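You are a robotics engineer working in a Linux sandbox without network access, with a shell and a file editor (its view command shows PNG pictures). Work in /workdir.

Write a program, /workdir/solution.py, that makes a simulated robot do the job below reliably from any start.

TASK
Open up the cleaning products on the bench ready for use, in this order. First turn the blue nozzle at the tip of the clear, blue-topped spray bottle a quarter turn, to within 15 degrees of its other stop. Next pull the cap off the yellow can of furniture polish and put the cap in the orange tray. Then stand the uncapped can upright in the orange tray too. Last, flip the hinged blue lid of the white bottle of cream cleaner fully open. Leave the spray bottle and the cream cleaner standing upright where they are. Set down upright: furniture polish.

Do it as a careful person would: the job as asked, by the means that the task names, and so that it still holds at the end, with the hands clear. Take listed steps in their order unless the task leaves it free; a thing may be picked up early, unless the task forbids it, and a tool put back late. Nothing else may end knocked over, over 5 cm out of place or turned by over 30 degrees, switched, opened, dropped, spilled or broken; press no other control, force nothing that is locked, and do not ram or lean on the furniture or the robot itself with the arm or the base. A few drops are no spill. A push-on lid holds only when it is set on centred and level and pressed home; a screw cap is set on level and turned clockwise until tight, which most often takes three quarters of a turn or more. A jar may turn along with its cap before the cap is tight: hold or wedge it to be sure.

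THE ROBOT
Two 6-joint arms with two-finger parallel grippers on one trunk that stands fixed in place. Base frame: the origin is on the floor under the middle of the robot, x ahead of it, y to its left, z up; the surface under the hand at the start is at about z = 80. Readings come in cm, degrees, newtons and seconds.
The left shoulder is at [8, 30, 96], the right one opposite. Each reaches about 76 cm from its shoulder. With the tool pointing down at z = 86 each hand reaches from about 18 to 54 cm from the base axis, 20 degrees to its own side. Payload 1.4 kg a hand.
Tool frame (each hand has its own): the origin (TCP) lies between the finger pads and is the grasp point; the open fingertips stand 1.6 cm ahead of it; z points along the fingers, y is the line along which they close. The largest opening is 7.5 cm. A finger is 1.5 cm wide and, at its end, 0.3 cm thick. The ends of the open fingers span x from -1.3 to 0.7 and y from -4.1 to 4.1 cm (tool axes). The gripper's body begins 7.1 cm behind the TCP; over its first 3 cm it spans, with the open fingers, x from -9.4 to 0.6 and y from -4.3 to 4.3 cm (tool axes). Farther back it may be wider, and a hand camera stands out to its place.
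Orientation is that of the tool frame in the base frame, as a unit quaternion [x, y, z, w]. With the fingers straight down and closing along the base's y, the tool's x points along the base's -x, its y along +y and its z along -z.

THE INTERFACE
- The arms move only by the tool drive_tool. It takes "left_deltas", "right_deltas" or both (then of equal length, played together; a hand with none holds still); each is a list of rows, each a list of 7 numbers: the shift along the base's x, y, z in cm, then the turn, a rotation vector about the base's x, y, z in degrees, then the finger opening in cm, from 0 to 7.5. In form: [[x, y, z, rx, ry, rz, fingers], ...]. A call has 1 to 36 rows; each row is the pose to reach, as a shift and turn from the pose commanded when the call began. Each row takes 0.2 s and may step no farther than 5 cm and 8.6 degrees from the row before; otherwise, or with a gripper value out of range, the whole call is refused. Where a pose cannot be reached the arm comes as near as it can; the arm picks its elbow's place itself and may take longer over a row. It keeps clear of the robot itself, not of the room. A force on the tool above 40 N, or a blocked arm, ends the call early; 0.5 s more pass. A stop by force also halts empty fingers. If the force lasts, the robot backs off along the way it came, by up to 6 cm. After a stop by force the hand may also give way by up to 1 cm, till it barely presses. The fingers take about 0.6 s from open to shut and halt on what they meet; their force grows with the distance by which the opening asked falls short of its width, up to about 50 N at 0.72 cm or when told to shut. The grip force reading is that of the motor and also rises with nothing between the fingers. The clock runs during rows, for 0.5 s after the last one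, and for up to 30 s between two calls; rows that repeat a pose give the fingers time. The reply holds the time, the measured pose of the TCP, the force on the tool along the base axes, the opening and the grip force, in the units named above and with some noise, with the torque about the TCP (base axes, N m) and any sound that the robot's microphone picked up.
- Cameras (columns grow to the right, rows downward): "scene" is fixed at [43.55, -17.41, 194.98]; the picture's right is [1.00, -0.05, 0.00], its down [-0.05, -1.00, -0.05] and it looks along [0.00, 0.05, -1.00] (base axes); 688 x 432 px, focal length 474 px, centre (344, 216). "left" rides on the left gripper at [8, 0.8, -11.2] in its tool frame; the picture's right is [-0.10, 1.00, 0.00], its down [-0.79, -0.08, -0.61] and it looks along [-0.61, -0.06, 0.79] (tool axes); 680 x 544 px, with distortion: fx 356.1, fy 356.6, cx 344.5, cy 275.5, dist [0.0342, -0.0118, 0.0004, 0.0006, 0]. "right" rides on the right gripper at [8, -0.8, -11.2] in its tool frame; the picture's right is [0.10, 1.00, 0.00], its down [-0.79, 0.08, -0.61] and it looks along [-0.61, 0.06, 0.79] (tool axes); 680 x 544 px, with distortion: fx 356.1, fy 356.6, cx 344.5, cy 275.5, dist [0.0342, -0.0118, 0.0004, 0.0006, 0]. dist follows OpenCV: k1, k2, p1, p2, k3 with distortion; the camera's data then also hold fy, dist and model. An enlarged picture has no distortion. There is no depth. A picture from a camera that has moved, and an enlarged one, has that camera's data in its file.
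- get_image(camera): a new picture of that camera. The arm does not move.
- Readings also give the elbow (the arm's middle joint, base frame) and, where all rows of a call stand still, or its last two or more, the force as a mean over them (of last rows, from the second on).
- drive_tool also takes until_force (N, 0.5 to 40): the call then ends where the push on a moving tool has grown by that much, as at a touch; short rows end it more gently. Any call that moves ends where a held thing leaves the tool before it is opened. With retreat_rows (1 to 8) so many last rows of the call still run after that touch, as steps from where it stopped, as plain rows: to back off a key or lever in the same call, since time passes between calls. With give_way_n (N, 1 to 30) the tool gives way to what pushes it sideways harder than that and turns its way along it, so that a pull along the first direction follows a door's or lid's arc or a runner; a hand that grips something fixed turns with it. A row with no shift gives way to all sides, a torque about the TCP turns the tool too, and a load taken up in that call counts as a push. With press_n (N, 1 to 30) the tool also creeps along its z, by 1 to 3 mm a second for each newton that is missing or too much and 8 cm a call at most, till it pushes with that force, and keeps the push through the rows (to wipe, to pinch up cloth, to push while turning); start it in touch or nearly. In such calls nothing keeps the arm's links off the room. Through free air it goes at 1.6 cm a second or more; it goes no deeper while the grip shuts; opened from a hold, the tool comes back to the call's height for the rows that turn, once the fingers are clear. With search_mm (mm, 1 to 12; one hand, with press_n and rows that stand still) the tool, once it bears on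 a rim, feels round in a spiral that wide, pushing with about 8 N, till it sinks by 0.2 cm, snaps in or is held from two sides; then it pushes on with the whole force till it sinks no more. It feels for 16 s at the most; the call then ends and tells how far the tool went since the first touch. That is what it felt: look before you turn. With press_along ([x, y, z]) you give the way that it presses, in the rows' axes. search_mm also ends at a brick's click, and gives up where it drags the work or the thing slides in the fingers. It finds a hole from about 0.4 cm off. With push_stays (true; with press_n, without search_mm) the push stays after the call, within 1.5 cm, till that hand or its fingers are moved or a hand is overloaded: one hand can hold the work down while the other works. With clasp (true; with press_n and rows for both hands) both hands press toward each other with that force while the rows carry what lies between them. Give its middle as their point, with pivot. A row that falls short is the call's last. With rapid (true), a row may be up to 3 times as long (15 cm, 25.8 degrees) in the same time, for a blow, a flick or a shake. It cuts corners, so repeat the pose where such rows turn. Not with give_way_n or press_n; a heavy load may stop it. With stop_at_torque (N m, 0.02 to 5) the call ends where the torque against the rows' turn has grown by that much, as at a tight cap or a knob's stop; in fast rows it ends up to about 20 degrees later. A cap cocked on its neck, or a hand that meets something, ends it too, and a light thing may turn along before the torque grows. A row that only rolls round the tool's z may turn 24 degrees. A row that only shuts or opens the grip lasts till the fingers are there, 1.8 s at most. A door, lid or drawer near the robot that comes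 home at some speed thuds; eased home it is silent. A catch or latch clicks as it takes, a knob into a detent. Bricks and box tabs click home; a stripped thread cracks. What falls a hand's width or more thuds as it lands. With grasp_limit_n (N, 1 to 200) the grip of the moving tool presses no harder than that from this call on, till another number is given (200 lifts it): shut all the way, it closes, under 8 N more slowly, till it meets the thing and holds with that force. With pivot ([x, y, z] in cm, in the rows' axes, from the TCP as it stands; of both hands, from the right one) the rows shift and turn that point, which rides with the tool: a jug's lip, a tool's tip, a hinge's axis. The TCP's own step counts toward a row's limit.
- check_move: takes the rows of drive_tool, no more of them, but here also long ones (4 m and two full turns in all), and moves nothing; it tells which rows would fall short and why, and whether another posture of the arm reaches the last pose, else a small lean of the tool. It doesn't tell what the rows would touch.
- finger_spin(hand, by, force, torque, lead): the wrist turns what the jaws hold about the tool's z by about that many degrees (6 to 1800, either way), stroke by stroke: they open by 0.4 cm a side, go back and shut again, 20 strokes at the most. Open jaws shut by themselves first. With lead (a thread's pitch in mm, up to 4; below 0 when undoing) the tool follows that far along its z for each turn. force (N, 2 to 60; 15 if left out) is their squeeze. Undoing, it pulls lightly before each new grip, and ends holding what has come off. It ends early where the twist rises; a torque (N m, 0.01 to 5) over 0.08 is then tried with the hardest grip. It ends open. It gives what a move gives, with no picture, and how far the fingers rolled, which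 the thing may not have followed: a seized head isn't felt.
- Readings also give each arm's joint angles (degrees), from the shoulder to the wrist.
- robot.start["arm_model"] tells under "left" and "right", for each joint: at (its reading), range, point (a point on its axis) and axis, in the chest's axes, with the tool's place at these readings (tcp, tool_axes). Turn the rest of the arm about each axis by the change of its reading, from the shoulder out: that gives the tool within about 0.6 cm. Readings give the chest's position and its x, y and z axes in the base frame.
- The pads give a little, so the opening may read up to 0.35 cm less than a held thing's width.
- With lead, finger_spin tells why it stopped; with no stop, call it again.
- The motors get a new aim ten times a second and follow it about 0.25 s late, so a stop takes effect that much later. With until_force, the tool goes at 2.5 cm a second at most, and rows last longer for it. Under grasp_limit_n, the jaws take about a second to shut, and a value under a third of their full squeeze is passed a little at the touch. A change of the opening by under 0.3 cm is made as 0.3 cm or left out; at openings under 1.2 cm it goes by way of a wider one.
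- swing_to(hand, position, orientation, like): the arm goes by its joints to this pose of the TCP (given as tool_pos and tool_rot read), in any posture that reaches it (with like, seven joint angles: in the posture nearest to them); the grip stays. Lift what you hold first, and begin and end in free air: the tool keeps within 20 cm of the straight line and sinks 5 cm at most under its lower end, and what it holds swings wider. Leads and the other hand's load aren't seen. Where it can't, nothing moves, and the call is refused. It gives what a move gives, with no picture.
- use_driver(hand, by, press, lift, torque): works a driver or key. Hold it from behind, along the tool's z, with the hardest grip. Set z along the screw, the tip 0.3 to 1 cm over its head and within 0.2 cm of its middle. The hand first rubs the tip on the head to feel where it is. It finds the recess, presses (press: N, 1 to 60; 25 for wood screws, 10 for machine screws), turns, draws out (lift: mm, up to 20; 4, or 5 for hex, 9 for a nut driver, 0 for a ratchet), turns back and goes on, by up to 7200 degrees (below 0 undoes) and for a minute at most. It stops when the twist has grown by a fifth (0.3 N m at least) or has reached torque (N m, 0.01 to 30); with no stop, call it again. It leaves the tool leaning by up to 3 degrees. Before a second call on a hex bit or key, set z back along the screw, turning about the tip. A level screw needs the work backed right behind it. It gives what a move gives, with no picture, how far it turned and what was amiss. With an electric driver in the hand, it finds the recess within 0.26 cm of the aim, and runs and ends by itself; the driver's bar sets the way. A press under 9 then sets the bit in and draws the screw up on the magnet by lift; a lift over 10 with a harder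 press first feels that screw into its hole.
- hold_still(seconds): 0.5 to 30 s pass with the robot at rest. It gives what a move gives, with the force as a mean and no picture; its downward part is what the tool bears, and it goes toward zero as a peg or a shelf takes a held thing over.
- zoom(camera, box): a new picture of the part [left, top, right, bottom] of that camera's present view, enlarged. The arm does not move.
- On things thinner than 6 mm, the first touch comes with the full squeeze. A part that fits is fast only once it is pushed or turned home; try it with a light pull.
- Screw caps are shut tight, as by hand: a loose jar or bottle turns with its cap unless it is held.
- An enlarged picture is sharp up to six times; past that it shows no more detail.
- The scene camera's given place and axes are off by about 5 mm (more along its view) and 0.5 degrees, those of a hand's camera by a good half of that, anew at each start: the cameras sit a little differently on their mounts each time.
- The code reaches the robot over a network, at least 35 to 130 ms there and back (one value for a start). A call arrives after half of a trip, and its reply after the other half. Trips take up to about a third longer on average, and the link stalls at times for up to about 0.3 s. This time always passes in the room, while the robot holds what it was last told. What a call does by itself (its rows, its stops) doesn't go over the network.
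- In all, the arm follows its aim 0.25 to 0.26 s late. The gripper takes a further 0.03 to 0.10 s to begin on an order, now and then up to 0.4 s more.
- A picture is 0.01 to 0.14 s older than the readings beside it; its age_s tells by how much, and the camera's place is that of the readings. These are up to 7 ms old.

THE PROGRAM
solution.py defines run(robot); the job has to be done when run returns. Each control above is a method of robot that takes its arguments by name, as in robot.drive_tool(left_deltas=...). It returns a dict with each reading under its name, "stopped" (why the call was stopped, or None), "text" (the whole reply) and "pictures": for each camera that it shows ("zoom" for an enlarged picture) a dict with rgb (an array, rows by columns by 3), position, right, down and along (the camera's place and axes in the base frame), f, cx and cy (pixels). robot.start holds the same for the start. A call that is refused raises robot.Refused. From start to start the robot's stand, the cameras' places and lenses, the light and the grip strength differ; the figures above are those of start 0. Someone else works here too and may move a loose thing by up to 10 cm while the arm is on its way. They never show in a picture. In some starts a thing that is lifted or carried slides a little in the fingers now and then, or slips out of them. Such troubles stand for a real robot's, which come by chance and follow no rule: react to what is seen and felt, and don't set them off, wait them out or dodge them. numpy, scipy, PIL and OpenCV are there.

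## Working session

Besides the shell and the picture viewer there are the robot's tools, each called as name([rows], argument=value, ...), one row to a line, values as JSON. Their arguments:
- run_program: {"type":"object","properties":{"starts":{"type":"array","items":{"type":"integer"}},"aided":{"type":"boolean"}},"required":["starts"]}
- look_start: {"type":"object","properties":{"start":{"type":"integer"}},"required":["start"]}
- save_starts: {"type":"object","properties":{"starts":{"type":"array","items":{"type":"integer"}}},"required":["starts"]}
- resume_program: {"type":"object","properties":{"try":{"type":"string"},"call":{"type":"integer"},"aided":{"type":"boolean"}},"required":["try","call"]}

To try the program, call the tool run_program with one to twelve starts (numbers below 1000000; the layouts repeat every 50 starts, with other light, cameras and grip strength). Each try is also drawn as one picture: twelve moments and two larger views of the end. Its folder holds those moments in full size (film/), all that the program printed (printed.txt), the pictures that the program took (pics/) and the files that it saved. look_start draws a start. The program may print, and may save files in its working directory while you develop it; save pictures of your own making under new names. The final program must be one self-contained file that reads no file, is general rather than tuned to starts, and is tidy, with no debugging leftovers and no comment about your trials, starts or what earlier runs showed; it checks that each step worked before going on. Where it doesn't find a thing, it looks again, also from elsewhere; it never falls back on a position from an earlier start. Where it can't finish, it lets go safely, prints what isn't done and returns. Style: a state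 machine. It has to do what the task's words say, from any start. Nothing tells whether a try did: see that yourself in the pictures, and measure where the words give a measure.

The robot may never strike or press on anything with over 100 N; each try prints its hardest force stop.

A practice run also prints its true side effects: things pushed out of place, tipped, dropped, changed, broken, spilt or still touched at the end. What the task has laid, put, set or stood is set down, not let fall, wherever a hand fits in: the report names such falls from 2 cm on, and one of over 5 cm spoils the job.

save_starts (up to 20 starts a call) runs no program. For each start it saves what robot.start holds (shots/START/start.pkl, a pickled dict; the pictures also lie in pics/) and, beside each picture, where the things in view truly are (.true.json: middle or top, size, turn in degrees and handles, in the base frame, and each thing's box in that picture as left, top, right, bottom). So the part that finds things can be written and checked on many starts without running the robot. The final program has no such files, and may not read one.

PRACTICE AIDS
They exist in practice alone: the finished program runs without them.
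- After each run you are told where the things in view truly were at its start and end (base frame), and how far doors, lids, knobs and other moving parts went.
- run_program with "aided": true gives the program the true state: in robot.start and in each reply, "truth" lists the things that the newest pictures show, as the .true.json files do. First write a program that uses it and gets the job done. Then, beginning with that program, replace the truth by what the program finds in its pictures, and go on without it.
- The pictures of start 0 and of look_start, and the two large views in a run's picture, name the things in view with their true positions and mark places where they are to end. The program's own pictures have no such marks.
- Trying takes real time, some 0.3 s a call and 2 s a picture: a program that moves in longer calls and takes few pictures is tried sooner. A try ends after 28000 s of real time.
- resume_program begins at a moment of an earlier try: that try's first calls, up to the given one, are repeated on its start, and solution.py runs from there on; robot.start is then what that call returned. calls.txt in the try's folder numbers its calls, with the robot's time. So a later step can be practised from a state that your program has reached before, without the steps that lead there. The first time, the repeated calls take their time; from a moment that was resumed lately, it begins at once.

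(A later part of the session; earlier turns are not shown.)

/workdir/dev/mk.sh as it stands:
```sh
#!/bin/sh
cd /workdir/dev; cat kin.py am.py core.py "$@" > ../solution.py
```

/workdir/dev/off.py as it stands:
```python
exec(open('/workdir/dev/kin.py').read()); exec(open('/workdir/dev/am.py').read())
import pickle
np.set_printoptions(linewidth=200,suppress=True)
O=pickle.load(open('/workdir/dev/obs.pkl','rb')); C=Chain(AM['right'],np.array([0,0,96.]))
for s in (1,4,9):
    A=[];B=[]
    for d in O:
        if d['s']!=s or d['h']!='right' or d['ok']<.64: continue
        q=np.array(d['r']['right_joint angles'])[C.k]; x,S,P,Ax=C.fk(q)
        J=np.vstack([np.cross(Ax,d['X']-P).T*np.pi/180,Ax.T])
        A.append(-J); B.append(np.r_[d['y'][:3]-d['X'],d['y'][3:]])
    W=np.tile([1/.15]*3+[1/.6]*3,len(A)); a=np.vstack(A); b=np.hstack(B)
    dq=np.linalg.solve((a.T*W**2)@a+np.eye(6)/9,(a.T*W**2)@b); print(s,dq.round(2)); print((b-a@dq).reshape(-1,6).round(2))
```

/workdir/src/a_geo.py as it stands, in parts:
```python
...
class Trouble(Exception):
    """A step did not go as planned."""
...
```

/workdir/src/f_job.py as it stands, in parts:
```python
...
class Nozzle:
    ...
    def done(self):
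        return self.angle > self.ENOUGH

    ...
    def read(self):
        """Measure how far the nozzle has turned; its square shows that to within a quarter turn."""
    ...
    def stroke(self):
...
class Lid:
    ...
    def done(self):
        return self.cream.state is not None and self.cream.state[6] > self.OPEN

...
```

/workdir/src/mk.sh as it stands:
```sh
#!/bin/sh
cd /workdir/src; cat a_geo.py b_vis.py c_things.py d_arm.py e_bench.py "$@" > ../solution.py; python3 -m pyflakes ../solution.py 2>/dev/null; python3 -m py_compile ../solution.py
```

```bash
cd /workdir/src; cat f_job.py
```

```text
# ---------------------------------------------------------------- the work on each thing

class Nozzle:
    """Turns the spray bottle's nozzle with the right hand, while the left camera watches it."""
    AIM, ENOUGH = 87.0, 80.0

    def __init__(self, bench):
        self.bench, self.spray = bench, bench.spray
        self.arm, self.watcher = bench.rig.right, bench.rig.left
        self.angle = 0.0

    def done(self):
        return self.angle > self.ENOUGH

    def pose(self, pitch, skew, back=0.5, out=0.0):
        """The hand across the nozzle, so far back along the fingers and so far out beyond the tip."""
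        axes = turn([0, 0, self.spray.state[5] - 90]) @ turn([0, pitch, 0]) @ tool(skew, 0, -90)
        return self.spray.place + (0.45 + out) * self.spray.axes[:, 0] - back * axes[:, 2], axes

    def watch(self):
        """Bring the left camera in front of the nozzle."""
        spray, obstacles = self.spray, self.bench.obstacles(self.watcher)

        def pose(aside, distance, pan):
            heading = spray.state[5] + aside
            axes = tool(heading + 180 + pan, 25)
            return spray.place + turn([0, 0, heading]) @ [distance, 0, 1] - axes @ [8, 0, -11.2], axes

        options = [(-abs(aside - 12) / 15 - abs(pan) / 30, pose(aside, distance, pan))
                   for aside, distance, pan in itertools.product(range(-18, 43, 10), (30, 26, 34), (0, 15, -15, 25))]
        choice = choose(options, lambda option: self.bench.rate(self.watcher, [option], obstacles, WIDE_OPEN), 4)
        if choice is None:
            raise Trouble('there is no place to watch the nozzle from')
        self.bench.travel(self.watcher, self.watcher.solve(*choice)[0])

    def read(self):
        """Measure how far the nozzle has turned; its square shows that to within a quarter turn."""
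        spray = self.spray
        self.bench.sight(self.watcher, spray)
        view = self.watcher.look(spray.place[None], 1.5)
        score = view.tint('blue')[0]
        guesses = [np.r_[spray.state[:6], angle] for angle in range(0, 90, 15)]
        state, quality, _ = max((NOZZLE_ALONE.refine(view, score, guess, guess, [0.2, 0.2, 0.2, 0.1, 0.1, 0.5, 20])
                                 for guess in guesses), key=lambda fit: fit[1])
        if quality < NOZZLE_ALONE.enough:
            raise Trouble('the nozzle is not to be made out')
        self.angle += (state[6] - self.angle + 20) % 90 - 20
        spray.state[6] = self.angle

    def plan(self):
        """The hand's skew and its first and last pitch for the next stroke."""
        rest = self.AIM - self.angle
        obstacles = self.bench.obstacles(self.arm, but=[self.spray])
        pitches, options = np.arange(-18, 55, 4), []
        for skew in (15, 22, 8):
            rates = [self.bench.rate(self.arm, [self.pose(pitch, skew, back, out) for back, out in ((0.5, 0), (1.5, 2), (8, 2))], obstacles, 3)
                     for pitch in pitches]
            for low, high in itertools.combinations(range(len(pitches)), 2):
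                stroke, worst = min(rest if rest < 52 else 46, pitches[high] - pitches[low]), min(rates[low:high + 1])
                if worst > 1.2:
                    merit = stroke / 6 + min(worst, 4) - abs(skew - 15) / 20 - abs(pitches[high] - stroke / 2 - 18) / 40
                    options.append((merit, skew, pitches[high], pitches[high] - stroke))
        if not options:
            raise Trouble('there is no room to grip the nozzle')
        return max(options)[1:]

    def stroke(self):
        bench, arm, spray = self.bench, self.arm, self.spray
        skew, first, last = self.plan()
        arm.grip(3.0, rows=1)
        bench.travel(arm, arm.solve(*self.pose((first + last) / 2, skew, 11, 1))[0])
        bench.confirm(*bench.things)
        bench.sight(arm, spray)
        for back in (8, 3.8):
            arm.settle(*self.pose(first, skew, back), within=0.3)
            bench.resight(arm, spray)
        arm.settle(*self.pose(first, skew), step=1)
        if not 0.9 < arm.grip(0, grasp_limit_n=20) < 1.9:
            raise Trouble('the fingers missed the nozzle')
        for part in np.array_split(np.linspace(first, last, 16)[1:], 3):
            arm.follow([self.pose(pitch, skew) for pitch in part])
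        arm.grip(3.0, rows=5)
        for back in (1.5, 9):
            arm.line(*self.pose(last, skew, back, 2), step=1)
        spray.put(np.r_[spray.state[:6], self.angle + first - last], doubt=1.5)

    def turn(self):
        self.watch()
        self.bench.confirm(*self.bench.things)
        self.read()
        for _ in range(6):
            self.stroke() if not self.done() else None
            self.read()
            if self.done():
                return
        raise Trouble('the nozzle does not turn')


class Polish:
    """Uncaps the can with both hands, and carries the cap and the can to the tray."""
    BODY, TOP = -7.8, 1.0      # where the can and its cap are gripped, from the cap's middle
    HOVER = 7.2                # how high a load is carried over the tray's floor

    def __init__(self, bench):
        self.bench, self.rig = bench, bench.rig
        self.can, self.cap = bench.can, bench.cap

    @staticmethod
    def pose(thing, grasp, back):
        """The hand so far back from a grasp, which is a height on the thing's axis and tool axes in its frame."""
        height, axes = grasp[0], thing.axes @ grasp[1]
        return thing.place + height * thing.axes[:, 2] - back * axes[:, 2], axes

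    def rate(self, arm, thing, grasp, obstacles):
        return self.bench.rate(arm, [self.pose(thing, grasp, back) for back in (0, 5, 10, 13)], obstacles, WIDE_OPEN)

    def approach(self, arm, thing, grasp):
        arm.grip(WIDE_OPEN, rows=1)
        position, axes = self.pose(thing, grasp, 13)
        self.bench.travel(arm, arm.solve(position + 3 * UP * (position[2] < BENCH + 15), axes)[0])
        self.bench.confirm(*self.bench.things)
        self.bench.sight(arm, thing)

    def take(self, arm, thing, grasp, force):
        """Come up to a thing, looking again on the way, and grip it."""
        for back in (9, 5):
            arm.settle(*self.pose(thing, grasp, back), within=0.3)
            self.bench.resight(arm, thing)
        arm.settle(*self.pose(thing, grasp, 0.2), within=0.2, step=1)
        arm.grip(0, grasp_limit_n=force)
        if not arm.grips():
            raise Trouble(f'the fingers missed the {thing.name}')
        arm.note_hold(thing)

    def plan_pull(self):
        """Grasps for a level hand on the can's body and a steep one on its cap that leave both room."""
        left, right = self.rig.arms
        obstacles, options = self.bench.obstacles(right, but=[self.can, left]), []
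        for arm, usual, pitch, height in ((right, 55, 3, self.BODY), (left, -55, 45, self.TOP)):
            options.append([])
            for swing in range(-70, 61, 10):
                grasp = height, tool(usual + swing, pitch)
                rate = self.rate(arm, self.can, grasp, obstacles)
                if rate > 1:
                    spheres = np.vstack([arm.spheres(arm.solve(*self.pose(self.can, grasp, back))[0], 6.5) for back in (0, 5)])
                    options[-1].append((min(rate, 4) / 4 - abs(swing) / 120, spheres, grasp))
        pairs = [(hold[0] + pull[0] + min(room, 2.5), hold[2], pull[2])
                 for hold, pull in itertools.product(*options) if (room := gap(hold[1], pull[1])) > 1]
        if not pairs:
            raise Trouble('there is no room for both hands at the can')
        return max(pairs, key=lambda pair: pair[0])[1:]

    def uncap(self):
        (puller, holder), can = self.rig.arms, self.can
        hold, pull = self.plan_pull()
        self.approach(puller, can, pull)
        self.approach(holder, can, hold)
        self.take(holder, can, hold, 200)
        can.put(can.state, doubt=0.6)
        self.bench.sight(puller, can)
        self.take(puller, can, pull, 40)
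        position, axes = puller.pose()
        starts = [(arm, arm.motors(), arm.flex(UP)) for arm in (puller, holder)]
        apart = position[2] - holder.pose()[0][2]
        for force in np.arange(3, 15.0):
            self.rig.drive({arm: [joints + flex * share] * 2
                            for (arm, joints, flex), share in zip(starts, (force, -min(force - 1, 6)))})
            if puller.pose()[0][2] - holder.pose()[0][2] > apart + 1.5:
                break
        else:
            raise Trouble('the cap does not come off')
        if not puller.grips():
            raise Trouble('the fingers slipped off the cap')
        self.bench.part_can()
        puller.held, holder.held = self.cap, can
        puller.line(position + 6 * UP, axes)
        holder.exert(-0.5 * UP, 3)

    def pick_up(self, thing):
        """Take the can or the cap, however it lies, with a hand that can bring it to the tray."""
        if thing is self.can:
            grasps = [(self.BODY, tool(yaw, 3)) for yaw in range(0, 360, 10)]
        else:
            grasps = [(0.5 * (thing.lean < 45), tool(yaw, pitch, roll)) for yaw in range(0, 360, 15)
                      for pitch, roll in itertools.product((-30, 0, 30, 45, 65, 85), (0, 180))]
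        if thing is self.cap or thing.lean > 45:
            grasps = [grasp for grasp in grasps if (thing.axes @ grasp[1])[2, 2] < -0.68]
        obstacles = {arm: self.bench.obstacles(arm, but=[thing]) for arm in self.rig.arms}
        options = [(min(self.rate(arm, thing, grasp, obstacles[arm]), 3) - 3 * abs((thing.axes @ grasp[1])[2, 1]), arm, grasp)
                   for arm, grasp in itertools.product(self.rig.arms, grasps)]
        for merit, arm, grasp in sorted(options, key=lambda option: -option[0])[:8]:
            hold = -grasp[0] * grasp[1][2], grasp[1].T
            if merit > 0.3 and self.plan_landing(arm, thing, hold, thing.axes @ grasp[1], self.bench.tray_spots()):
                self.approach(arm, thing, grasp)
                self.take(arm, thing, grasp, 200 if thing is self.can else 40)
                arm.held = thing
                return arm
        raise Trouble(f'no hand can bring the {thing.name} to the tray')

    def landing(self, thing, hold, axes, spot, heading, lift=0.0, back=0.0):
        """The hand's pose for resting its load on a spot: the can upright, the cap on an end or on its side."""
        axis = axes @ hold[1][:, 2]
        on_side = thing is self.cap and abs(axis[2]) < 0.7
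        wanted = axis * [1, 1, 0] if on_side else UP if thing is self.can else UP * axis[2]
        axes = turn(tilt(axis, wanted)) @ axes
        axes = turn([0, 0, heading - bearing(axes[:, 2] - axes[:, 0])]) @ axes
        origin = spot + ((CAN_RADIUS if on_side else thing.height) + lift) * UP
        return origin - axes @ hold[0] - back * axes[:, 2], axes

    def plan_landing(self, arm, thing, hold, axes, spots):
        """The best of these spots and the hand's heading there; the cap leaves the near ones to the can."""
        obstacles = self.bench.obstacles(arm, but=[thing])
        others = [other.spheres() for other in self.bench.things if other is not thing and other.state is not None]
        rooms = np.minimum(spots[:, 3], (cdist(spots[:, :2], np.vstack(others)[:, :2]) - np.vstack(others)[:, 3]).min(1)) - CAN_RADIUS
        distances = np.linalg.norm(spots[:, :2] - (self.can if self.can.state is not None else thing).place[:2], axis=1)
        bonuses = np.minimum(rooms, 1.5) * 2 + distances * (0.15 if thing is self.cap else -0.1)
        present = bearing(axes[:, 2] - axes[:, 0])
        options = [(bonuses[k] - abs(heading - present) / 100, (spots[k, :3], heading))
                   for k in np.argsort(-bonuses)[:40] if rooms[k] > 0.6 for heading in range(-105, 106, 15)]

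        def rate(option):
            poses = [self.landing(thing, hold, axes, *option, lift, back) for lift, back in ((0, 0), (self.HOVER, 0), (0.5, 4), (1, 9))]
            return self.bench.rate(arm, poses, obstacles, WIDE_OPEN) + 0.5

        return choose(options, rate, 2.5)

    def check_hold(self, arm):
        """Make sure that the load is still there, and see how it sits in the fingers by now."""
        thing = arm.held
        if not arm.grips():
            raise Trouble(f'the {thing.name} has slipped from the fingers')
        thing.state = arm.carried()
        with contextlib.suppress(Trouble):
            self.bench.sight(arm, thing, 1.0, 8.0)
            arm.note_hold(thing)

    def clearance(self, arm):
        """How high the load is above the bench."""
        arm.held.state = arm.carried()
        return arm.held.shape.points(arm.held.state)[:, 2].min() - BENCH - 0.6 * (arm.held is self.can and arm.held.lean < 45)

    def set_down(self, arm, spots):
        bench, thing = self.bench, arm.held
        self.check_hold(arm)
        if self.clearance(arm) < self.HOVER - 1:
            position, axes = arm.pose()
            arm.exert(2.5 * UP * (thing is self.can), 3)
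            arm.settle(position + (self.HOVER + 0.4 - self.clearance(arm)) * UP, axes, within=0.8, step=1)
        choice = self.plan_landing(arm, thing, arm.hold, arm.pose()[1], spots)
        if choice is None:
            raise Trouble(f'there is no room to set the {thing.name} down')

        def pose(lift):
            return self.landing(thing, arm.hold, arm.pose()[1], *choice, lift)

        bench.travel(arm, arm.solve(*pose(self.HOVER), arm.joints())[0], wanted=1.5)
        bench.confirm(bench.tray)
        for lift in (self.HOVER, 1.5):
            arm.settle(*pose(lift), within=0.4, step=1)
            self.check_hold(arm)
        arm.line(*pose(1.0), step=1)
        stalls = 0
        for _ in range(12):
            height = arm.pose()[0][2]
            arm.line(*pose(height - pose(0)[0][2] - 0.6), step=0.3)
            stalls = stalls + 1 if height - arm.pose()[0][2] < 0.2 else 0
            if stalls == 2:
                break
        if stalls < 2 or arm.pose()[0][2] > pose(1.6)[0][2]:
            raise Trouble(f'the {thing.name} does not come to rest on its spot')
        self.release(arm)

    def release(self, arm):
        thing = arm.held
        arm.exert(-0.5 * UP, 3)
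        thing.state, arm.held = arm.carried(), None
        arm.grip(WIDE_OPEN, rows=5)
        position, axes = arm.pose()
        arm.line(position - 9 * axes[:, 2] + UP, step=1)

    def stow(self, thing):
        """Set the can or the cap down in the tray, and see that it stays as it was set."""
        arm = next((arm for arm in self.rig.arms if arm.held is thing), None) or self.pick_up(thing)
        self.set_down(arm, self.bench.tray_spots())
        self.bench.sight(arm, thing, 1.0, 8.0)
        self.bench.park(arm)

    def put_back(self, arm):
        """Rid a hand of its load on the bench."""
        if self.clearance(arm) < 0.8:
            self.release(arm)
        else:
            self.set_down(arm, self.bench.bench_spots())


class Lid:
    """Flips the cream cleaner's lid up by its lip with one fingertip, then pushes it over to its stop."""
    SHUT, OPEN = 15.0, 143.0
    ANGLES = (0, 25, 50, 75, 100, 125, 150)

    def __init__(self, bench):
        self.bench, self.cream, self.arm = bench, bench.cream, bench.rig.right

    def done(self):
        return self.cream.state is not None and self.cream.state[6] > self.OPEN

    def pose(self, x, z, pitch=0.0):
        """The hand with its lower fingertip at this point of the lid's plane of swing."""
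        heading = self.cream.state[5]
        axes = tool(heading, pitch, -90)
        return self.cream.place + turn([0, 0, heading]) @ [x, 0, z] - axes @ [0, self.arm.opening / 2, 1.6], axes

    def inside(self, angle, back=0.0):
        """The hand with its fingertips in the lid as it stands at this angle."""
        x, _, z = LID_HINGE + turn([0, angle, 0]) @ [-np.interp(angle, (10, 60), (3.6, 2.6)), 0, -0.5]
        return self.pose(x - back, z, np.interp(angle, (30, 80), (0, 30)))

    def lift(self):
        """Take the strain slowly and the rest at once, so that the catch gives before the bottle rises."""
        arm = self.arm
        for x in (-8, -4):
            arm.settle(*self.pose(x, -0.9), within=0.3)
            self.bench.resight(arm, self.cream)
        arm.settle(*self.pose(-2.7, -0.95), step=1)
        arm.line(*self.pose(-1.7, -0.95), step=0.4)
        hooked, flex = arm.trace([self.pose(-1.7, -0.2)])[0] - arm.offset, arm.flex(UP)
        height = arm.pose()[0][2]
        arm.rig.drive({arm: [hooked + flex * force for force in (0, 1, 2, 3, 3.5)]})
        if arm.pose()[0][2] < height + 2:
            arm.rig.drive({arm: [hooked + flex * 8] * 3}, rapid=True)
        if arm.pose()[0][2] < height + 2:
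            raise Trouble('the lid does not come up')
        arm.rub = np.zeros(6)
        arm.line(arm.pose()[0] - 5 * arm.pose()[1][:, 2])
        self.cream.put(self.cream.state, doubt=1.0)

    def look(self):
        self.arm.settle(*self.pose(-6, 1.5, 10), within=0.4)
        self.bench.sight(self.arm, self.cream, 1.0, 1.2, self.ANGLES)
        return self.cream.state[6]

    def push(self, start, end):
        arm = self.arm
        arm.grip(0.0, rows=1)
        arm.settle(*self.inside(start, back=3), within=0.25)
        arm.line(*self.inside(start), step=0.7)
        arm.follow([self.inside(angle) for angle in np.arange(start + 5, end + 1, 5)])
        arm.follow([self.inside(angle) for angle in np.arange(end - 8, 95, -8)])
        arm.line(*self.inside(95, back=4), step=1)

    def flip(self):
        bench, arm = self.bench, self.arm
        arm.grip(4.0, rows=1)
        bench.travel(arm, arm.solve(*self.pose(-13, -0.9))[0])
        bench.confirm(*bench.things)
        if self.cream.state[6] < self.SHUT:
            self.cream.state[6] = 0
        bench.sight(arm, self.cream)
        if self.cream.state[6] < self.SHUT:
            self.lift()
        for end in (165, 172, 179):
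            angle = self.look()
            if angle < self.SHUT:
                raise Trouble('the lid is still shut')
            self.push(min(angle - 12, 70), end)
            if self.look() > self.OPEN:
                return
        raise Trouble('the lid does not go to its stop')
```

```bash
cd /workdir/src; cat z_dev.py t6.py off.py refit.py; cat ../dev/last.sh; ls ../dev ..
```

```text
# dev only
import pickle, builtins
np.set_printoptions(suppress=True, linewidth=200)
DEV = dict(log=[], truth={}, fits=[])
_out = open('out.txt', 'w')
def print(*a):
    _out.write(' '.join(str(x) for x in a) + '\n'); _out.flush()
def _note(r):
    for t in r.get('truth', []): DEV['truth'][t['name']] = t
def tr(fresh=True):
    if 'rig' not in DEV: return
    rig = DEV['rig']
    if 'truth' not in rig.robot.start: return
    if fresh: rig.picture('scene')
    T = DEV['truth']
    old = DEV.get('shown', {}); DEV['shown'] = {n: str(T[n].get('centre')) + str(T[n].get('now')) for n in T}
    print('   T', *[f"{s}={T[n].get('centre')}/{T[n].get('now', T[n].get('tilt'))}" for s, n in (('noz', 'blue nozzle'), ('trig', 'blue trigger'), ('spr', 'blue-topped spray bottle'), ('can', 'furniture polish can'), ('cap', 'lid'), ('flip', 'cream cleaner flip lid'), ('cream', 'cream cleaner'), ('tray', 'plastic tray')) if n in T and s != 'trig' and DEV['shown'][n] != old.get(n)])
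def watch(arm, thing):
    arm.look(thing.place[None], 5); tr(False)
_pic = Rig.picture
def picture(self, camera, box=None):
    DEV['rig'] = self
    v = _pic(self, camera, box); _note(self.readings); DEV['n'] = DEV.get('n', 0) + 1; v.camera = camera; v.n = DEV['n']
    return v
Rig.picture = picture
_fit = Shape.fit
def fit(self, view, guesses, radius, spread, prior=None):
    out = _fit(self, view, guesses, radius, spread, prior)
    name = [k for k, v in globals().items() if v is self][0]
    k = len(DEV['fits'])
    DEV['fits'].append(dict(name=name, prior=prior, view=dict(view.__dict__, rgb=view.rgb.astype(np.float16)), guesses=guesses, radius=radius, spread=spread, out=out, truth=dict(DEV['truth'])))
    print(f'  fit{k}', name, view.camera, 'q %.2f' % out[1], out[0].round(2), *([] if prior is None else ['d', (out[0] - prior).round(2)]))
    im = view.rgb.clip(0, 255).astype(np.uint8); a, b, t, n = self.contour(view, out[0]); P = self.points(out[0])
    for u in view.pixel(P[a] + t * (P[b] - P[a])): cv2.circle(im, (int(u[0] * 16 - 8), int(u[1] * 16 - 8)), 16, (0, 255, 0), -1, cv2.LINE_AA, 4)
    cv2.imwrite(f'fit{k:02d}.jpg', im[..., ::-1])
    return out
Shape.fit = fit
_cal = Arm.calibrate
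def calibrate(self, thing, state, covariance):
    o = _cal(self, thing, state, covariance); print('     cal', self.offset.round(1), self.shift.round(1), '->', o.round(2)); return o
Arm.calibrate = calibrate
_settle = Arm.settle
def settle(self, position, axes, *a, **k):
    n = DEV.get('calls', 0); _settle(self, position, axes, *a, **k); print('  settle', DEV['calls'] - n, (self.pose()[0] - position).round(2))
Arm.settle = settle
def _wrap(cls, name, show, truth=False):
    f = getattr(cls, name)
    def g(self, *a, **k):
        r = f(self, *a, **k); print(' ', name, show(self, r, *a))
        if truth: tr()
        return r
    setattr(cls, name, g)
_wrap(Nozzle, 'read', lambda s, r: round(s.angle, 1), True)
_wrap(Nozzle, 'plan', lambda s, r: np.round(r, 1))
_wrap(Polish, 'plan_pull', lambda s, r: [round(bearing(g[1][:, 2])) for g in r])
_wrap(Polish, 'plan_landing', lambda s, r, *a: r)
_wrap(Polish, 'check_hold', lambda s, r, arm: arm.held.state.round(1), True)
_wrap(Polish, 'release', lambda s, r, arm: '', True)
_wrap(Lid, 'look', lambda s, r: round(r, 1), True)
_drive = Rig.drive
def drive(self, commands, **o):
    DEV['calls'] = DEV.get('calls', 0) + 1; DEV['rig'] = self
    try: _drive(self, commands, **o)
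    finally:
        t = self.readings['text']
        for w in ('sound', 'heard', 'click', 'thud', 'short'):
            if self.readings['stopped']: print('  STOPPED', self.readings['stopped']); break
            if w in t: print('  SAID', [l for l in t.split('\n') if w in l]); break
Rig.drive = drive
def save():
    pickle.dump(DEV['fits'], open('fits.pkl', 'wb'))
_run = run
def run(robot):
    try: _run(robot)
    except Exception:
        import traceback; print(traceback.format_exc())
    save()
exec(open('/workdir/src/off.py').read())
import json, glob, time
from multiprocessing import Pool
def one(n):
    st=pickle.load(open(f'/workdir/shots/{n}/start.pkl','rb')); P=st['pictures']['scene']
    T={t['name']:t for t in json.load(open(glob.glob(f'/workdir/shots/{n}/pics/*scene*.true.json')[0]))['things']}
    rig=Rig(Fake(n)); b=Bench(rig); g=rig.gains['scene']; cnt=[0]; q=[0]
    def zoom(box=None):
        if box is None: return View(P,g)
        cnt[0]+=1; l,t,r,bt=box; k=688/(r-l); Q=dict(P); Q['rgb']=cv2.resize(P['rgb'][t:bt,l:r],(688,int(round((bt-t)*k))),interpolation=cv2.INTER_CUBIC)
        Q['f']=P['f']*k; Q.pop('fy',None); Q['cx']=(P['cx']-l)*k; Q['cy']=(P['cy']-t)*k; return View(Q,g)
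    f0=Shape.fit
    def fit(s,*a):
        o=f0(s,*a); q[0]=o[1]; return o
    Shape.fit=fit
    out=f'{n:2d}'; t0=time.time(); tile=np.zeros((93,150,3),np.uint8)
    for th,name in zip(b.things,('blue nozzle','lid','cream cleaner flip lid','plastic tray')):
        cnt[0]=0; s=b.spot(th,zoom(),zoom,.3)
        if s is None: out+=f' | NONE {cnt[0]} {name in T}         '; continue
        e=np.linalg.norm(s[:2]-T[name]['centre'][:2]) if name in T else -1
        out+=f' | {cnt[0]} q{q[0]:.2f} e{e:.1f} y{s[5]:4.0f}'+(f' a{s[6]:3.0f}' if th is b.cream else '')
        if th is b.tray:
            v=zoom(zoom().box(TRAY.points(s),1)); b.map_tray(v,s); F=b.floor; ok=F[F[:,3]>4.2]
            out+=f' spots {len(ok)} x{ok[:,0].min():.0f}..{ok[:,0].max():.0f} y{ok[:,1].min():.0f}..{ok[:,1].max():.0f}' if len(ok) else ' nospots'
    Shape.fit=f0
    return out+f' {time.time()-t0:.0f}s'
cv2.setNumThreads(1)
with Pool(8) as p:
    for o in p.map(one,range(50)): print(o)
import pickle,sys
for f in ('a_geo','b_vis','c_things','d_arm','e_bench','f_job'): exec(open(f'/workdir/src/{f}.py').read())
np.set_printoptions(suppress=True, linewidth=200)
class Fake:
    def __init__(s,n=0): s.start=pickle.load(open(f'/workdir/shots/{n}/start.pkl','rb'))
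def world(dx,dy,n=0):
    rig=Rig(Fake(n)); b=Bench(rig)
    for t,(x,y,yaw) in zip(b.things,((60,-9.6,90),(47,1,0),(57,-39,0),(53,20,0))): t.put(np.array([x+dx,y+dy,0,0,0,yaw,0.]))
    return rig,b
exec(open('/workdir/src/off.py').read())
import os
def load(run):
    F=pickle.load(open(f'/workdir/runs/{run}/fits.pkl','rb'))
    for f in F:
        v=View.__new__(View); v.__dict__.update(f['view']); v.rgb=v.rgb.astype(np.float32); f['v']=v
    return F
def overlay(shape,view,state,name):
    im = view.rgb.clip(0,255).astype(np.uint8); a, b, t, n = shape.contour(view, state); P = shape.points(state)
    for u in view.pixel(P[a] + t * (P[b] - P[a])): cv2.circle(im, (int(u[0] * 16 - 8), int(u[1] * 16 - 8)), 14, (0, 255, 0), -1, cv2.LINE_AA, 4)
    cv2.imwrite(name, im[..., ::-1])
if __name__=='__main__':
    F=load(sys.argv[1])
    for j,k in enumerate(map(int,sys.argv[2:])):
        f=F[k]; sh=globals()[f['name']]; o=sh.fit(f['v'],f['guesses'],f['radius'],f['spread'],f.get('prior'))
        print(k,f['name'],'q %.2f -> %.2f'%(f['out'][1],o[1]),f['out'][0].round(2),o[0].round(2), None if o[2] is None else np.sqrt(np.diag(o[2])).round(2)); overlay(sh,f['v'],o[0],f'/workdir/pics/r{j}.png')
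#!/bin/sh
ls -d /workdir/runs/*_start* | sort -V | tail -${1:-1}
..:
__pycache__
dev
mont.py
pics
runs
shots
solution.py
src
start0
tab.py

../dev:
am.py
bundle.py
core.py
dims.py
e1.py
e2.py
e3.py
e4.py
e5.py
e6.py
e7.py
fit.py
fric.py
kin.py
last.sh
loc.py
mk.sh
obs.pkl
off.py
ov.py
reach.py
reach2.py
sheet.py
tips.py
vis.py
```

```bash
cd /workdir/src; python3 - <<'E'
import re
s=open('f_job.py').read()
s=s.replace("""        self.read()
        for _ in range(6):
            self.stroke() if not self.done() else None
            self.read()
            if self.done():
                return
        raise Trouble('the nozzle does not turn')
""","""        for _ in range(6):
            self.read()
            if self.done():
                return
            self.stroke()
        raise Trouble('the nozzle does not turn')
""")
open('f_job.py','w').write(s)
E
./mk.sh f_job.py g_main.py z_dev.py
```

```text
(no output)
```

run_program(starts=[1], aided=true)

```text
start 1: the program ran to its end; ended at 415 s after 382 calls; force stops 0; side effects: none; picture: runs/026_start1/film.png
truly, at the start (base frame, cm): blue nozzle middle [65.0, -9.6, 106.4], turned to 0.0 degrees (shut 0.0, open 90.0); furniture polish can middle [52.0, 1.0, 89.7], turned -90.0 degrees; tray top [58.0, 20.0, 80.4], turned 0.0 degrees; cream cleaner flip lid middle [62.0, -39.0, 101.0], turned to -0.0 degrees (shut 0.0, open 150.0); plastic tray middle [58.0, 20.0, 82.6], turned 0.0 degrees; cream cleaner middle [62.0, -39.0, 90.3], turned -90.0 degrees; checked cloth middle [63.4, 21.0, 80.7], its own corners [[69.6, 27.7, 80.9], [69.2, 28.0, 81.0], [69.4, 26.2, 81.3], [68.9, 26.1, 81.3]], 26% lying open; blue-topped spray bottle middle [65.0, -15.0, 90.7], turned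 -90.0 degrees; lid middle [52.0, 1.0, 99.0], turned -90.0 degrees; spray head middle [65.0, -14.8, 94.1], turned -90.0 degrees; blue trigger middle [65.0, -9.5, 102.8], turned to -0.0 degrees (shut 0.0, open 30.0); top drawer middle [69.0, 37.0, 68.6], slid to 0.0 (shut 0.0, open 47.5); second drawer middle [69.0, 37.0, 56.4], slid to 0.0 (shut 0.0, open 47.5)
truly, at the end (base frame, cm): blue nozzle middle [65.1, -9.5, 106.4], turned to 82.5 degrees (shut 0.0, open 90.0); furniture polish can middle [53.7, 3.8, 89.7], turned -82.0 degrees; tray top [58.0, 20.0, 80.4], turned 0.0 degrees; cream cleaner flip lid middle [65.8, -39.0, 101.4], turned to 150.0 degrees (shut 0.0, open 150.0); cream cleaner middle [61.9, -39.0, 90.3], turned -90.0 degrees; lid middle [53.3, 23.8, 83.0], turned -109.0 degrees; spray head middle [65.0, -14.6, 94.1], turned -91.0 degrees
truly, parts that move: blue nozzle turns from 0 (shut) to 90 (open) degrees: 0 at the start, 0 to 82.5 on the way, 82.5 at the end; cream cleaner flip lid turns from 0 (shut) to 150 (open) degrees: -0 at the start, -0 to 150 on the way, 150 at the end; blue trigger turns from 0 (shut) to 30 (open) degrees: -0 at the start, -0 to -0 on the way, -0 at the end; top drawer slides from 0 (shut) to 475 (open) mm: 0 at the start, 0 to 0 on the way, 0 at the end; second drawer slides from 0 (shut) to 475 (open) mm: 0 at the start, 0 to 0 on the way, 0 at the end; kitchen cleaner trigger turns from 0 (shut) to 20 (open) degrees: -0 at the start, -0 to -0 on the way, -0 at the end
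```

```bash
cd /workdir; grep -v "^     cal\|settle [123] " $(dev/last.sh)/out.txt | cut -c1-170
```

```text
STATE PREPARE
align True [ 0.08 -0.11  0.04]
align True [ 0.01 -0.45 -0.74]
STATE SURVEY
   T noz=[65.0, -9.6, 106.4]/0.0 spr=[65.0, -15.0, 90.7]/0 can=[52.0, 1.0, 89.7]/0 cap=[52.0, 1.0, 99.0]/0 flip=[62.0, -39.0, 101.0]/-0.0 cream=[62.0, -39.0, 90.3]/0
  fit0 SPRAY scene q 0.25 [ 59.26 -36.68 106.4    0.01  -0.01 142.88   0.  ]
  fit1 SPRAY scene q 0.86 [ 65.95 -10.04 106.42  -0.05  -0.08  90.21   0.  ]
  fit2 CAPPED_CAN scene q 0.68 [52.78  0.64 98.96 -0.22 -0.24 -0.    0.  ]
  fit3 FLIP_TOP scene q 0.95 [ 63.03 -39.78 101.02   0.01  -0.01  -2.1    1.29]
  fit4 TRAY scene q 0.95 [58.79 19.59 85.71  0.02 -0.16  0.29  0.  ]
STATE NOZZLE
   T
  fit5 SPRAY scene q 0.24 [ 58.84 -37.22 106.4   -0.    -0.   149.92  -0.  ]
  fit6 SPRAY scene q 0.86 [ 65.96 -10.05 106.42  -0.04  -0.08  90.24   0.  ]
  fit7 CAPPED_CAN scene q 0.69 [52.78  0.64 98.95 -0.23 -0.25 -0.    0.  ]
  fit8 FLIP_TOP scene q 0.95 [ 63.03 -39.79 101.01   0.01  -0.01  -2.08   1.3 ]
  fit9 TRAY scene q 0.69 [58.77 19.61 85.59  0.05 -0.08  0.26  0.  ]
  fit10 SPRAY left q 0.96 [ 64.64 -10.09 107.61  -1.03  -3.48  88.68   0.  ] d [-1.31 -0.05  1.21 -1.03 -3.48 -1.53 -0.  ]
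  read 0.5
   T tray=[58.0, 20.0, 82.6]/0
  plan [22 42 14]
  fit11 SPRAY scene q 0.24 [ 58.83 -37.21 106.4    0.    -0.   149.81  -0.  ]
  fit12 SPRAY scene q 0.82 [ 65.96 -10.03 106.38  -0.05  -0.04  89.9    0.  ]
  fit13 CAPPED_CAN scene q 0.69 [52.78  0.64 98.95 -0.23 -0.26 -0.    0.  ]
  fit14 FLIP_TOP scene q 0.95 [ 63.04 -39.79 101.01   0.01  -0.01  -2.08   1.22]
  fit15 TRAY scene q 0.69 [58.77 19.61 85.59  0.05 -0.08  0.25  0.  ]
  fit16 SPRAY right q 0.90 [ 65.02  -8.84 108.01   0.22  -2.58  91.52   0.51] d [-0.83  1.12  1.69  0.22 -2.58  0.87 -0.  ]
  fit17 SPRAY right q 0.97 [ 66.01 -10.32 106.11   0.15  -0.1   89.89   0.51] d [ 0.13 -0.28 -0.26  0.15 -0.1  -0.2  -0.  ]
  fit18 SPRAY right q 0.96 [ 65.85 -10.18 106.38   0.07  -0.09  89.9    0.51] d [-0.07 -0.01  0.07  0.07 -0.09  0.17 -0.  ]
  fit19 SPRAY left q 0.96 [ 65.82  -9.71 106.37  -0.44  -0.76  90.22  28.51] d [-0.03  0.4  -0.03 -0.44 -0.76  0.52 -0.  ]
  read 27.7
   T noz=[65.0, -9.6, 106.4]/29.2 spr=[65.0, -14.9, 90.7]/0
  plan [22 42 14]
  fit20 SPRAY scene q 0.25 [ 60.08 -35.87 106.41  -0.01   0.01 125.03  -0.  ]
  fit21 SPRAY scene q 0.78 [ 66.    -9.96 106.39  -0.04  -0.02  89.3    0.  ]
  fit22 CAPPED_CAN scene q 0.69 [52.78  0.64 98.95 -0.23 -0.26 -0.    0.  ]
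  fit23 FLIP_TOP scene q 0.95 [ 63.04 -39.79 101.01   0.01  -0.01  -2.07   1.17]
  fit24 TRAY scene q 0.69 [58.78 19.61 85.61  0.06 -0.09  0.26  0.  ]
  fit25 SPRAY right q 0.96 [ 65.88 -10.17 106.57  -0.01  -0.26  88.84  27.74] d [ 0.07 -0.44  0.2  -0.01 -0.26 -1.55  0.  ]
  fit26 SPRAY right q 0.96 [ 65.94 -10.06 106.28  -0.03  -0.26  88.93  27.74] d [ 0.07  0.11 -0.21 -0.03 -0.26  0.07  0.  ]
  fit27 SPRAY right q 0.95 [ 65.87 -10.01 106.34   0.07  -0.07  89.12  27.74] d [-0.04  0.06  0.    0.07 -0.07  0.09  0.  ]
  settle 6 [-0.   -0.01 -0.1 ]
  fit28 SPRAY left q 0.95 [ 65.89  -9.72 106.35  -0.34  -0.46  90.32  55.74] d [ 0.01  0.3  -0.05 -0.34 -0.46  1.06  0.  ]
  read 58.5
   T noz=[65.1, -9.5, 106.4]/57.5
  plan [22 42 14]
  fit29 SPRAY scene q 0.24 [ 58.82 -37.21 106.4   -0.    -0.   149.72  -0.  ]
  fit30 SPRAY scene q 0.84 [ 66.03  -9.93 106.41  -0.06   0.02  89.37  -0.  ]
  fit31 CAPPED_CAN scene q 0.69 [52.78  0.64 98.95 -0.23 -0.26 -0.    0.  ]
  fit32 FLIP_TOP scene q 0.95 [ 63.04 -39.79 101.01   0.01  -0.01  -2.05   1.14]
  fit33 TRAY scene q 0.69 [58.77 19.61 85.6   0.06 -0.09  0.26  0.  ]
  fit34 SPRAY right q 0.94 [ 65.91 -10.1  106.48  -0.07  -0.01  89.04  58.46] d [ 0.03 -0.36  0.11 -0.07 -0.01 -1.35  0.  ]
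  fit35 SPRAY right q 0.95 [ 65.96 -10.03 106.37   0.01   0.06  89.07  58.46] d [ 0.05  0.06 -0.09  0.01  0.06  0.04 -0.  ]
  fit36 SPRAY right q 0.96 [ 65.84  -9.83 106.42   0.03  -0.04  89.39  58.46] d [-0.12  0.21  0.03  0.03 -0.04  0.29 -0.  ]
  fit37 SPRAY left q 0.96 [ 65.9   -9.7  106.34  -0.28  -0.2   90.41  86.46] d [ 0.05  0.16 -0.06 -0.28 -0.2   0.79 -0.  ]
  read 82.1
   T noz=[65.1, -9.5, 106.4]/82.5
STATE SURVEY
   T
  fit38 SPRAY scene q 0.25 [ 58.84 -37.22 106.4   -0.    -0.   149.92  -0.  ]
  fit39 SPRAY scene q 0.88 [ 66.02  -9.91 106.43  -0.05  -0.06  89.73   0.  ]
  fit40 CAPPED_CAN scene q 0.69 [52.78  0.64 98.95 -0.23 -0.24 -0.    0.  ]
  fit41 FLIP_TOP scene q 0.95 [ 63.03 -39.78 101.02   0.01  -0.01  -2.07   1.29]
  fit42 TRAY scene q 0.95 [58.78 19.59 85.71  0.02 -0.16  0.29  0.  ]
STATE UNCAP
   T
  plan_pull [55, -55]
  fit43 SPRAY scene q 0.23 [ 58.83 -37.2  106.4   -0.    -0.   149.74  -0.  ]
  fit44 SPRAY scene q 0.89 [ 66.02  -9.92 106.44  -0.04  -0.07  89.77   0.  ]
  fit45 CAPPED_CAN scene q 0.68 [52.78  0.64 98.96 -0.22 -0.23 -0.    0.  ]
  fit46 FLIP_TOP scene q 0.95 [ 63.03 -39.79 101.01   0.01  -0.01  -2.1    1.3 ]
  fit47 TRAY scene q 0.11 [64.01 17.6  85.29 -0.01 -0.   89.94  0.  ]
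  fit48 CAPPED_CAN left q 0.83 [52.79  0.52 98.83 -0.6  -0.83  0.01  0.  ] d [ 0.01 -0.12 -0.17 -0.6  -0.83  0.01  0.  ]
  fit49 SPRAY scene q 0.24 [ 58.83 -37.21 106.4   -0.    -0.   149.85  -0.  ]
  fit50 SPRAY scene q 0.89 [ 66.02  -9.92 106.44  -0.04  -0.07  89.75   0.  ]
  fit51 CAPPED_CAN scene q 0.70 [52.78  0.64 98.95 -0.24 -0.25 -0.    0.  ]
  fit52 FLIP_TOP scene q 0.95 [ 63.03 -39.79 101.01   0.01  -0.01  -2.11   1.29]
  fit53 TRAY scene q 0.11 [63.98 17.6  85.29 -0.   -0.   89.9   0.  ]
  fit54 CAPPED_CAN right q 0.63 [52.29  1.16 99.34  0.27 -0.72  0.02  0.  ] d [-0.5   0.59  0.46  0.27 -0.72  0.02  0.  ]
  fit55 CAPPED_CAN right q 0.59 [52.67  0.81 99.38  0.14 -0.13 -0.    0.  ] d [ 0.03 -0.19  0.08  0.14 -0.13 -0.    0.  ]
  fit56 CAPPED_CAN right q 0.55 [52.64  0.75 99.28  0.21 -0.18  0.    0.  ] d [-0.04 -0.07 -0.07  0.21 -0.18  0.    0.  ]
  fit57 CAPPED_CAN left q 0.85 [52.71  0.66 98.92 -0.29 -0.72  0.19  0.  ] d [ 0.06 -0.1  -0.08 -0.29 -0.72  0.19  0.  ]
  fit58 CAPPED_CAN left q 0.85 [52.66  0.72 98.97 -0.05 -0.31  0.04  0.  ] d [-0.04  0.04  0.04 -0.05 -0.31  0.04  0.  ]
  fit59 CAPPED_CAN left q 0.81 [52.7   0.65 99.12 -0.21 -0.3  -0.06  0.  ] d [ 0.04 -0.07  0.15 -0.21 -0.3  -0.06  0.  ]
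  settle 5 [-0.03 -0.11  0.04]
  SAID ['heard: pop']
STATE STOW_CAP
   T can=[52.0, 1.0, 89.8]/0 cap=[52.3, 0.8, 106.5]/2
  fit60 CAP left q 0.93 [ 52.88   0.53 106.73  -1.39  -2.7   -6.47   0.  ] d [-0.03  0.1   0.16  0.05 -0.28 -6.47  0.  ]
  check_hold [ 52.9   0.5 106.7  -1.4  -2.7   0.    0. ]
   T
  plan_landing (array([53.76342563, 23.56280744, 80.4       ]), -75)
  fit61 TRAY scene q 0.84 [58.78 19.58 85.73  0.03 -0.18  0.28  0.  ]
  fit62 CAP left q 0.92 [53.85 23.48 89.78 -1.54 -0.45 -0.02  0.  ] d [ 0.04  0.   -0.12 -1.34 -0.61 -0.02  0.  ]
  check_hold [53.8 23.5 89.8 -1.5 -0.4  0.   0. ]
   T cap=[53.3, 23.6, 89.6]/2
  fit63 CAP left q 0.59 [53.67 23.69 84.27 -1.63 -0.73 -0.63  0.  ] d [-0.05  0.06 -0.13 -3.66 -0.22 -0.63  0.  ]
  check_hold [53.7 23.6 84.4  2.  -0.5  0.   0. ]
   T cap=[53.2, 24.0, 84.4]/2
  release 
   T cap=[53.3, 23.8, 83.0]/0
  fit64 CAP left q 0.63 [53.71 23.63 82.98 -1.9  -0.25 -1.19  0.  ] d [-0.17  0.21 -0.1  -1.4   0.13 -1.19  0.  ]
STATE STOW_CAN
   T can=[52.0, 1.0, 89.7]/0
  fit65 OPEN_CAN right q 0.47 [52.83  1.16 98.94 -9.64  3.31 -0.3   0.  ] d [ 0.14  0.48 -0.33 -9.87  3.38 -0.3   0.  ]
  check_hold [52.8  1.2 98.9 -9.6  3.3  0.   0. ]
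   T
  plan_landing None
Could not stand the can upright in the tray: there is no room to set the can down.
STATE RECOVER
   T can=[51.8, 1.1, 97.1]/0
  fit66 OPEN_CAN right q 0.43 [ 52.74   0.97 106.73  -6.28   1.5    0.64   0.  ] d [-0.02 -0.12  0.17  3.15 -1.12  0.64  0.  ]
  check_hold [ 52.7   1.  106.7  -6.3   1.5   0.    0. ]
   T can=[51.8, 1.1, 97.2]/0
  plan_landing None
Could not let go and draw back: there is no room to set the can down.
STATE RECOVER
   T
  fit67 OPEN_CAN right q 0.44 [ 52.75   0.91 106.87  -4.8    0.97   0.14   0.  ] d [-0.01 -0.06  0.07  1.4  -0.38  0.14  0.  ]
  check_hold [ 52.7   0.9 106.9  -4.8   1.    0.    0. ]
   T
  plan_landing (array([54.,  2., 80.]), 60)
  fit68 TRAY scene q 0.93 [58.81 19.59 85.7   0.01 -0.16  0.3   0.  ]
  fit69 OPEN_CAN right q 0.50 [ 53.94   1.87 106.16   1.84  -0.91   0.06   0.  ] d [-0.09 -0.09 -0.07  1.65 -0.6   0.06  0.  ]
  check_hold [ 53.9   1.9 106.2   1.8  -0.9   0.    0. ]
   T can=[53.2, 3.1, 96.7]/5
  fit70 OPEN_CAN right q 0.48 [ 54.02   2.01 100.7   -0.33   0.17  -0.     0.  ] d [ 0.02  0.   -0.02 -0.71  0.24 -0.    0.  ]
  check_hold [ 54.    2.  100.7  -0.3   0.2   0.    0. ]
   T can=[53.2, 3.0, 91.2]/4
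  release 
   T can=[53.7, 3.8, 89.7]/0
STATE SURVEY
   T
  fit71 SPRAY scene q 0.24 [ 58.83 -37.21 106.4   -0.    -0.   149.78  -0.  ]
  fit72 SPRAY scene q 0.89 [ 66.01  -9.91 106.44  -0.05  -0.06  89.75   0.  ]
  fit73 OPEN_CAN scene q 0.58 [54.35 24.28 99.01 -2.77  0.7  -0.    0.  ]
  fit74 FLIP_TOP scene q 0.95 [ 63.03 -39.79 101.01   0.01  -0.01  -2.1    1.32]
  fit75 TRAY scene q 0.93 [58.81 19.59 85.7   0.02 -0.16  0.3   0.  ]
  fit76 CAP scene q 0.39 [ 54.54  24.05  82.85 -56.76 -75.63  -0.     0.  ]
  fit77 CAP scene q 0.31 [ 92.6  -44.17  82.84 -29.65 -91.58   0.     0.  ]
  fit78 CAP scene q 0.37 [ 54.54  24.05  82.85 -56.73 -75.74  -0.     0.  ]
  fit79 CAP scene q 0.30 [ 92.59 -44.17  82.84 -29.63 -91.     0.     0.  ]
  fit80 CAP left q 0.59 [ 53.71  24.44  84.57 -87.59   6.97   0.     0.  ]
  fit81 CAP left q 0.49 [ 63.03  -2.95  83.68 -70.29  55.     0.     0.  ]
  fit82 CAP left q 0.55 [ 53.37   5.09  83.23 -59.47 -77.05  -0.     0.  ]
  fit83 CAP right q 0.48 [ 62.19  11.    85.33 -59.78 -63.01  -0.     0.  ]
  fit84 CAP right q 0.42 [ 53.24  22.48  85.35 -49.91 -74.51   0.     0.  ]
  fit85 CAP right q 0.35 [ 59.92   8.02  74.81 -34.36 -92.22  -0.     0.  ]
  fit86 CAP right q 0.23 [ 84.06 -32.36  82.45 -43.28 -77.17  -0.     0.  ]
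STATE LID
   T
  fit87 SPRAY scene q 0.25 [ 59.27 -36.68 106.4    0.01  -0.01 142.84   0.  ]
  fit88 SPRAY scene q 0.89 [ 66.01  -9.92 106.44  -0.04  -0.07  89.77   0.  ]
  fit89 FLIP_TOP scene q 0.95 [ 63.03 -39.79 101.01   0.01  -0.01  -2.12   1.31]
  fit90 TRAY scene q 0.93 [58.81 19.59 85.7   0.02 -0.16  0.3   0.  ]
  fit91 FLIP_TOP right q 0.99 [ 62.33 -39.46 101.07  -0.41  -0.08  -2.14   0.  ] d [-0.7   0.33  0.07 -0.41 -0.08 -0.04  0.  ]
  fit92 FLIP_TOP right q 0.98 [ 62.69 -39.67 101.03  -0.29   0.05  -2.07   0.  ] d [-0.09 -0.1  -0.03 -0.29  0.05  0.03  0.  ]
  fit93 FLIP_TOP right q 0.99 [ 62.77 -39.66 101.04  -0.19   0.02  -2.16   0.  ] d [ 0.01 -0.01  0.01 -0.19  0.02 -0.06  0.  ]
  fit94 FLIP_TOP right q 0.82 [ 62.66 -39.67 101.13   0.78   1.64   0.7   83.69] d [-0.13 -0.01  0.13  0.78  1.64  2.8  83.69]
  look 83.7
   T flip=[64.1, -39.0, 102.7]/86.0 cream=[61.9, -39.0, 90.3]/0
  fit95 FLIP_TOP right q 0.73 [ 62.7  -39.88 101.02  -0.47   0.29   0.13 149.93] d [ 0.03 -0.22 -0.12 -0.47  0.29  2.23 66.24]
  look 149.9
   T flip=[65.8, -39.0, 101.4]/150.0
STATE SURVEY
   T
  fit96 SPRAY scene q 0.26 [ 65.97 -43.35 106.4    0.     0.   310.64   0.  ]
  fit97 SPRAY scene q 0.89 [ 66.02  -9.91 106.43  -0.05  -0.06  89.69   0.  ]
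  fit98 OPEN_CAN scene q 0.46 [ 82.07 -61.57  82.85 -19.07 -80.31  -0.     0.  ]
  fit99 FLIP_TOP scene q 0.84 [ 62.89 -39.75 101.04   0.01   0.    -1.34 153.58]
  fit100 TRAY scene q 0.93 [58.81 19.59 85.7   0.02 -0.16  0.3   0.  ]
  fit101 CAP scene q 0.38 [ 54.67  23.87  82.86 -81.48 -48.46  -0.     0.  ]
  fit102 CAP scene q 0.30 [ 92.6  -44.17  82.85 -29.66 -91.33   0.     0.  ]
  fit103 CAP scene q 0.37 [ 54.54  24.05  82.85 -56.7  -75.76  -0.     0.  ]
  fit104 CAP scene q 0.31 [ 92.6  -44.17  82.84 -29.66 -91.4    0.     0.  ]
  fit105 CAP left q 0.67 [ 53.16  24.15  85.04 -88.24  18.36  -0.     0.  ]
STATE STOW_CAN
   T
Could not stand the can upright in the tray: no hand can bring the can to the tray.
STATE RECOVER
   T
STATE SURVEY
   T
  fit106 SPRAY scene q 0.27 [ 65.94 -43.36 106.4    0.     0.   310.6    0.  ]
  fit107 SPRAY scene q 0.89 [ 66.02  -9.91 106.43  -0.05  -0.06  89.74   0.  ]
  fit108 OPEN_CAN scene q 0.47 [ 82.05 -61.56  82.85 -19.06 -80.39   0.     0.  ]
  fit109 FLIP_TOP scene q 0.85 [ 62.89 -39.75 101.04   0.01   0.    -1.48 154.46]
  fit110 TRAY scene q 0.93 [58.81 19.59 85.7   0.02 -0.16  0.3   0.  ]
  fit111 CAP scene q 0.38 [ 54.54  24.05  82.85 -56.64 -75.88  -0.     0.  ]
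  fit112 CAP scene q 0.31 [ 92.6  -44.17  82.84 -29.68 -91.54   0.     0.  ]
  fit113 CAP scene q 0.37 [ 54.54  24.05  82.85 -56.68 -75.79  -0.     0.  ]
  fit114 CAP scene q 0.31 [ 92.61 -44.18  82.84 -29.7  -91.6    0.     0.  ]
  fit115 CAP left q 0.59 [ 53.75  24.52  84.54 -87.52   6.41   0.     0.  ]
  fit116 CAP left q 0.49 [ 63.07  -2.88  83.67 -70.34  54.94   0.     0.  ]
  fit117 CAP left q 0.48 [ 51.72   6.5   85.42 -62.13 -79.32   0.     0.  ]
  fit118 CAP right q 0.48 [ 62.04  10.4   85.59 -60.24 -61.63  -0.     0.  ]
  fit119 CAP right q 0.43 [ 53.53  22.81  84.52 -46.97 -75.39   0.     0.  ]
  fit120 CAP right q 0.33 [ 53.19   1.04  82.67 -22.07 -90.81  -0.     0.  ]
  fit121 CAP right q 0.21 [ 84.02 -31.99  82.73 -60.7   59.6   -0.     0.  ]
STATE STOW_CAN
   T
Could not stand the can upright in the tray: no hand can bring the can to the tray.
STATE RECOVER
   T
STATE SURVEY
   T
  fit122 SPRAY scene q 0.27 [ 65.95 -43.36 106.4    0.     0.   310.54  -0.  ]
  fit123 SPRAY scene q 0.89 [ 66.01  -9.92 106.44  -0.05  -0.07  89.76   0.  ]
  fit124 OPEN_CAN scene q 0.46 [ 82.06 -61.57  82.85 -19.07 -80.34   0.     0.  ]
  fit125 FLIP_TOP scene q 0.85 [ 62.89 -39.75 101.05   0.01   0.    -1.62 155.18]
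  fit126 TRAY scene q 0.93 [58.81 19.59 85.7   0.02 -0.16  0.3   0.  ]
  fit127 CAP scene q 0.37 [ 54.42  24.12  82.85 -44.27 -74.01  -0.     0.  ]
  fit128 CAP scene q 0.31 [ 92.6  -44.17  82.84 -29.67 -91.46   0.     0.  ]
  fit129 CAP scene q 0.38 [ 54.54  24.05  82.85 -56.66 -75.77  -0.     0.  ]
  fit130 CAP scene q 0.30 [ 92.57 -44.16  82.84 -29.6  -90.24   0.     0.  ]
  fit131 CAP left q 0.67 [ 53.15  24.11  85.05 -88.4   19.05   0.     0.  ]
STATE STOW_CAN
   T
Could not stand the can upright in the tray: no hand can bring the can to the tray.
STATE RECOVER
   T
STATE SURVEY
   T
  fit132 SPRAY scene q 0.27 [ 65.93 -43.37 106.4    0.     0.   310.56   0.  ]
  fit133 SPRAY scene q 0.89 [ 66.02  -9.91 106.43  -0.05  -0.07  89.75   0.  ]
  fit134 OPEN_CAN scene q 0.47 [ 82.08 -61.57  82.85 -19.09 -80.27   0.     0.  ]
  fit135 FLIP_TOP scene q 0.85 [ 62.89 -39.76 101.04   0.01   0.    -1.36 153.54]
  fit136 TRAY scene q 0.93 [58.81 19.59 85.7   0.02 -0.16  0.3   0.  ]
  fit137 CAP scene q 0.38 [ 54.54  24.05  82.85 -56.63 -75.88  -0.     0.  ]
  fit138 CAP scene q 0.30 [ 92.6  -44.17  82.84 -29.65 -91.4    0.     0.  ]
  fit139 CAP scene q 0.38 [ 54.54  24.05  82.85 -56.74 -75.66  -0.     0.  ]
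  fit140 CAP scene q 0.31 [ 92.6  -44.17  82.85 -29.68 -91.33   0.     0.  ]
  fit141 CAP left q 0.67 [ 53.15  24.12  85.11 -88.29  18.79   0.     0.  ]
Not done: stand the can upright in the tray.
```

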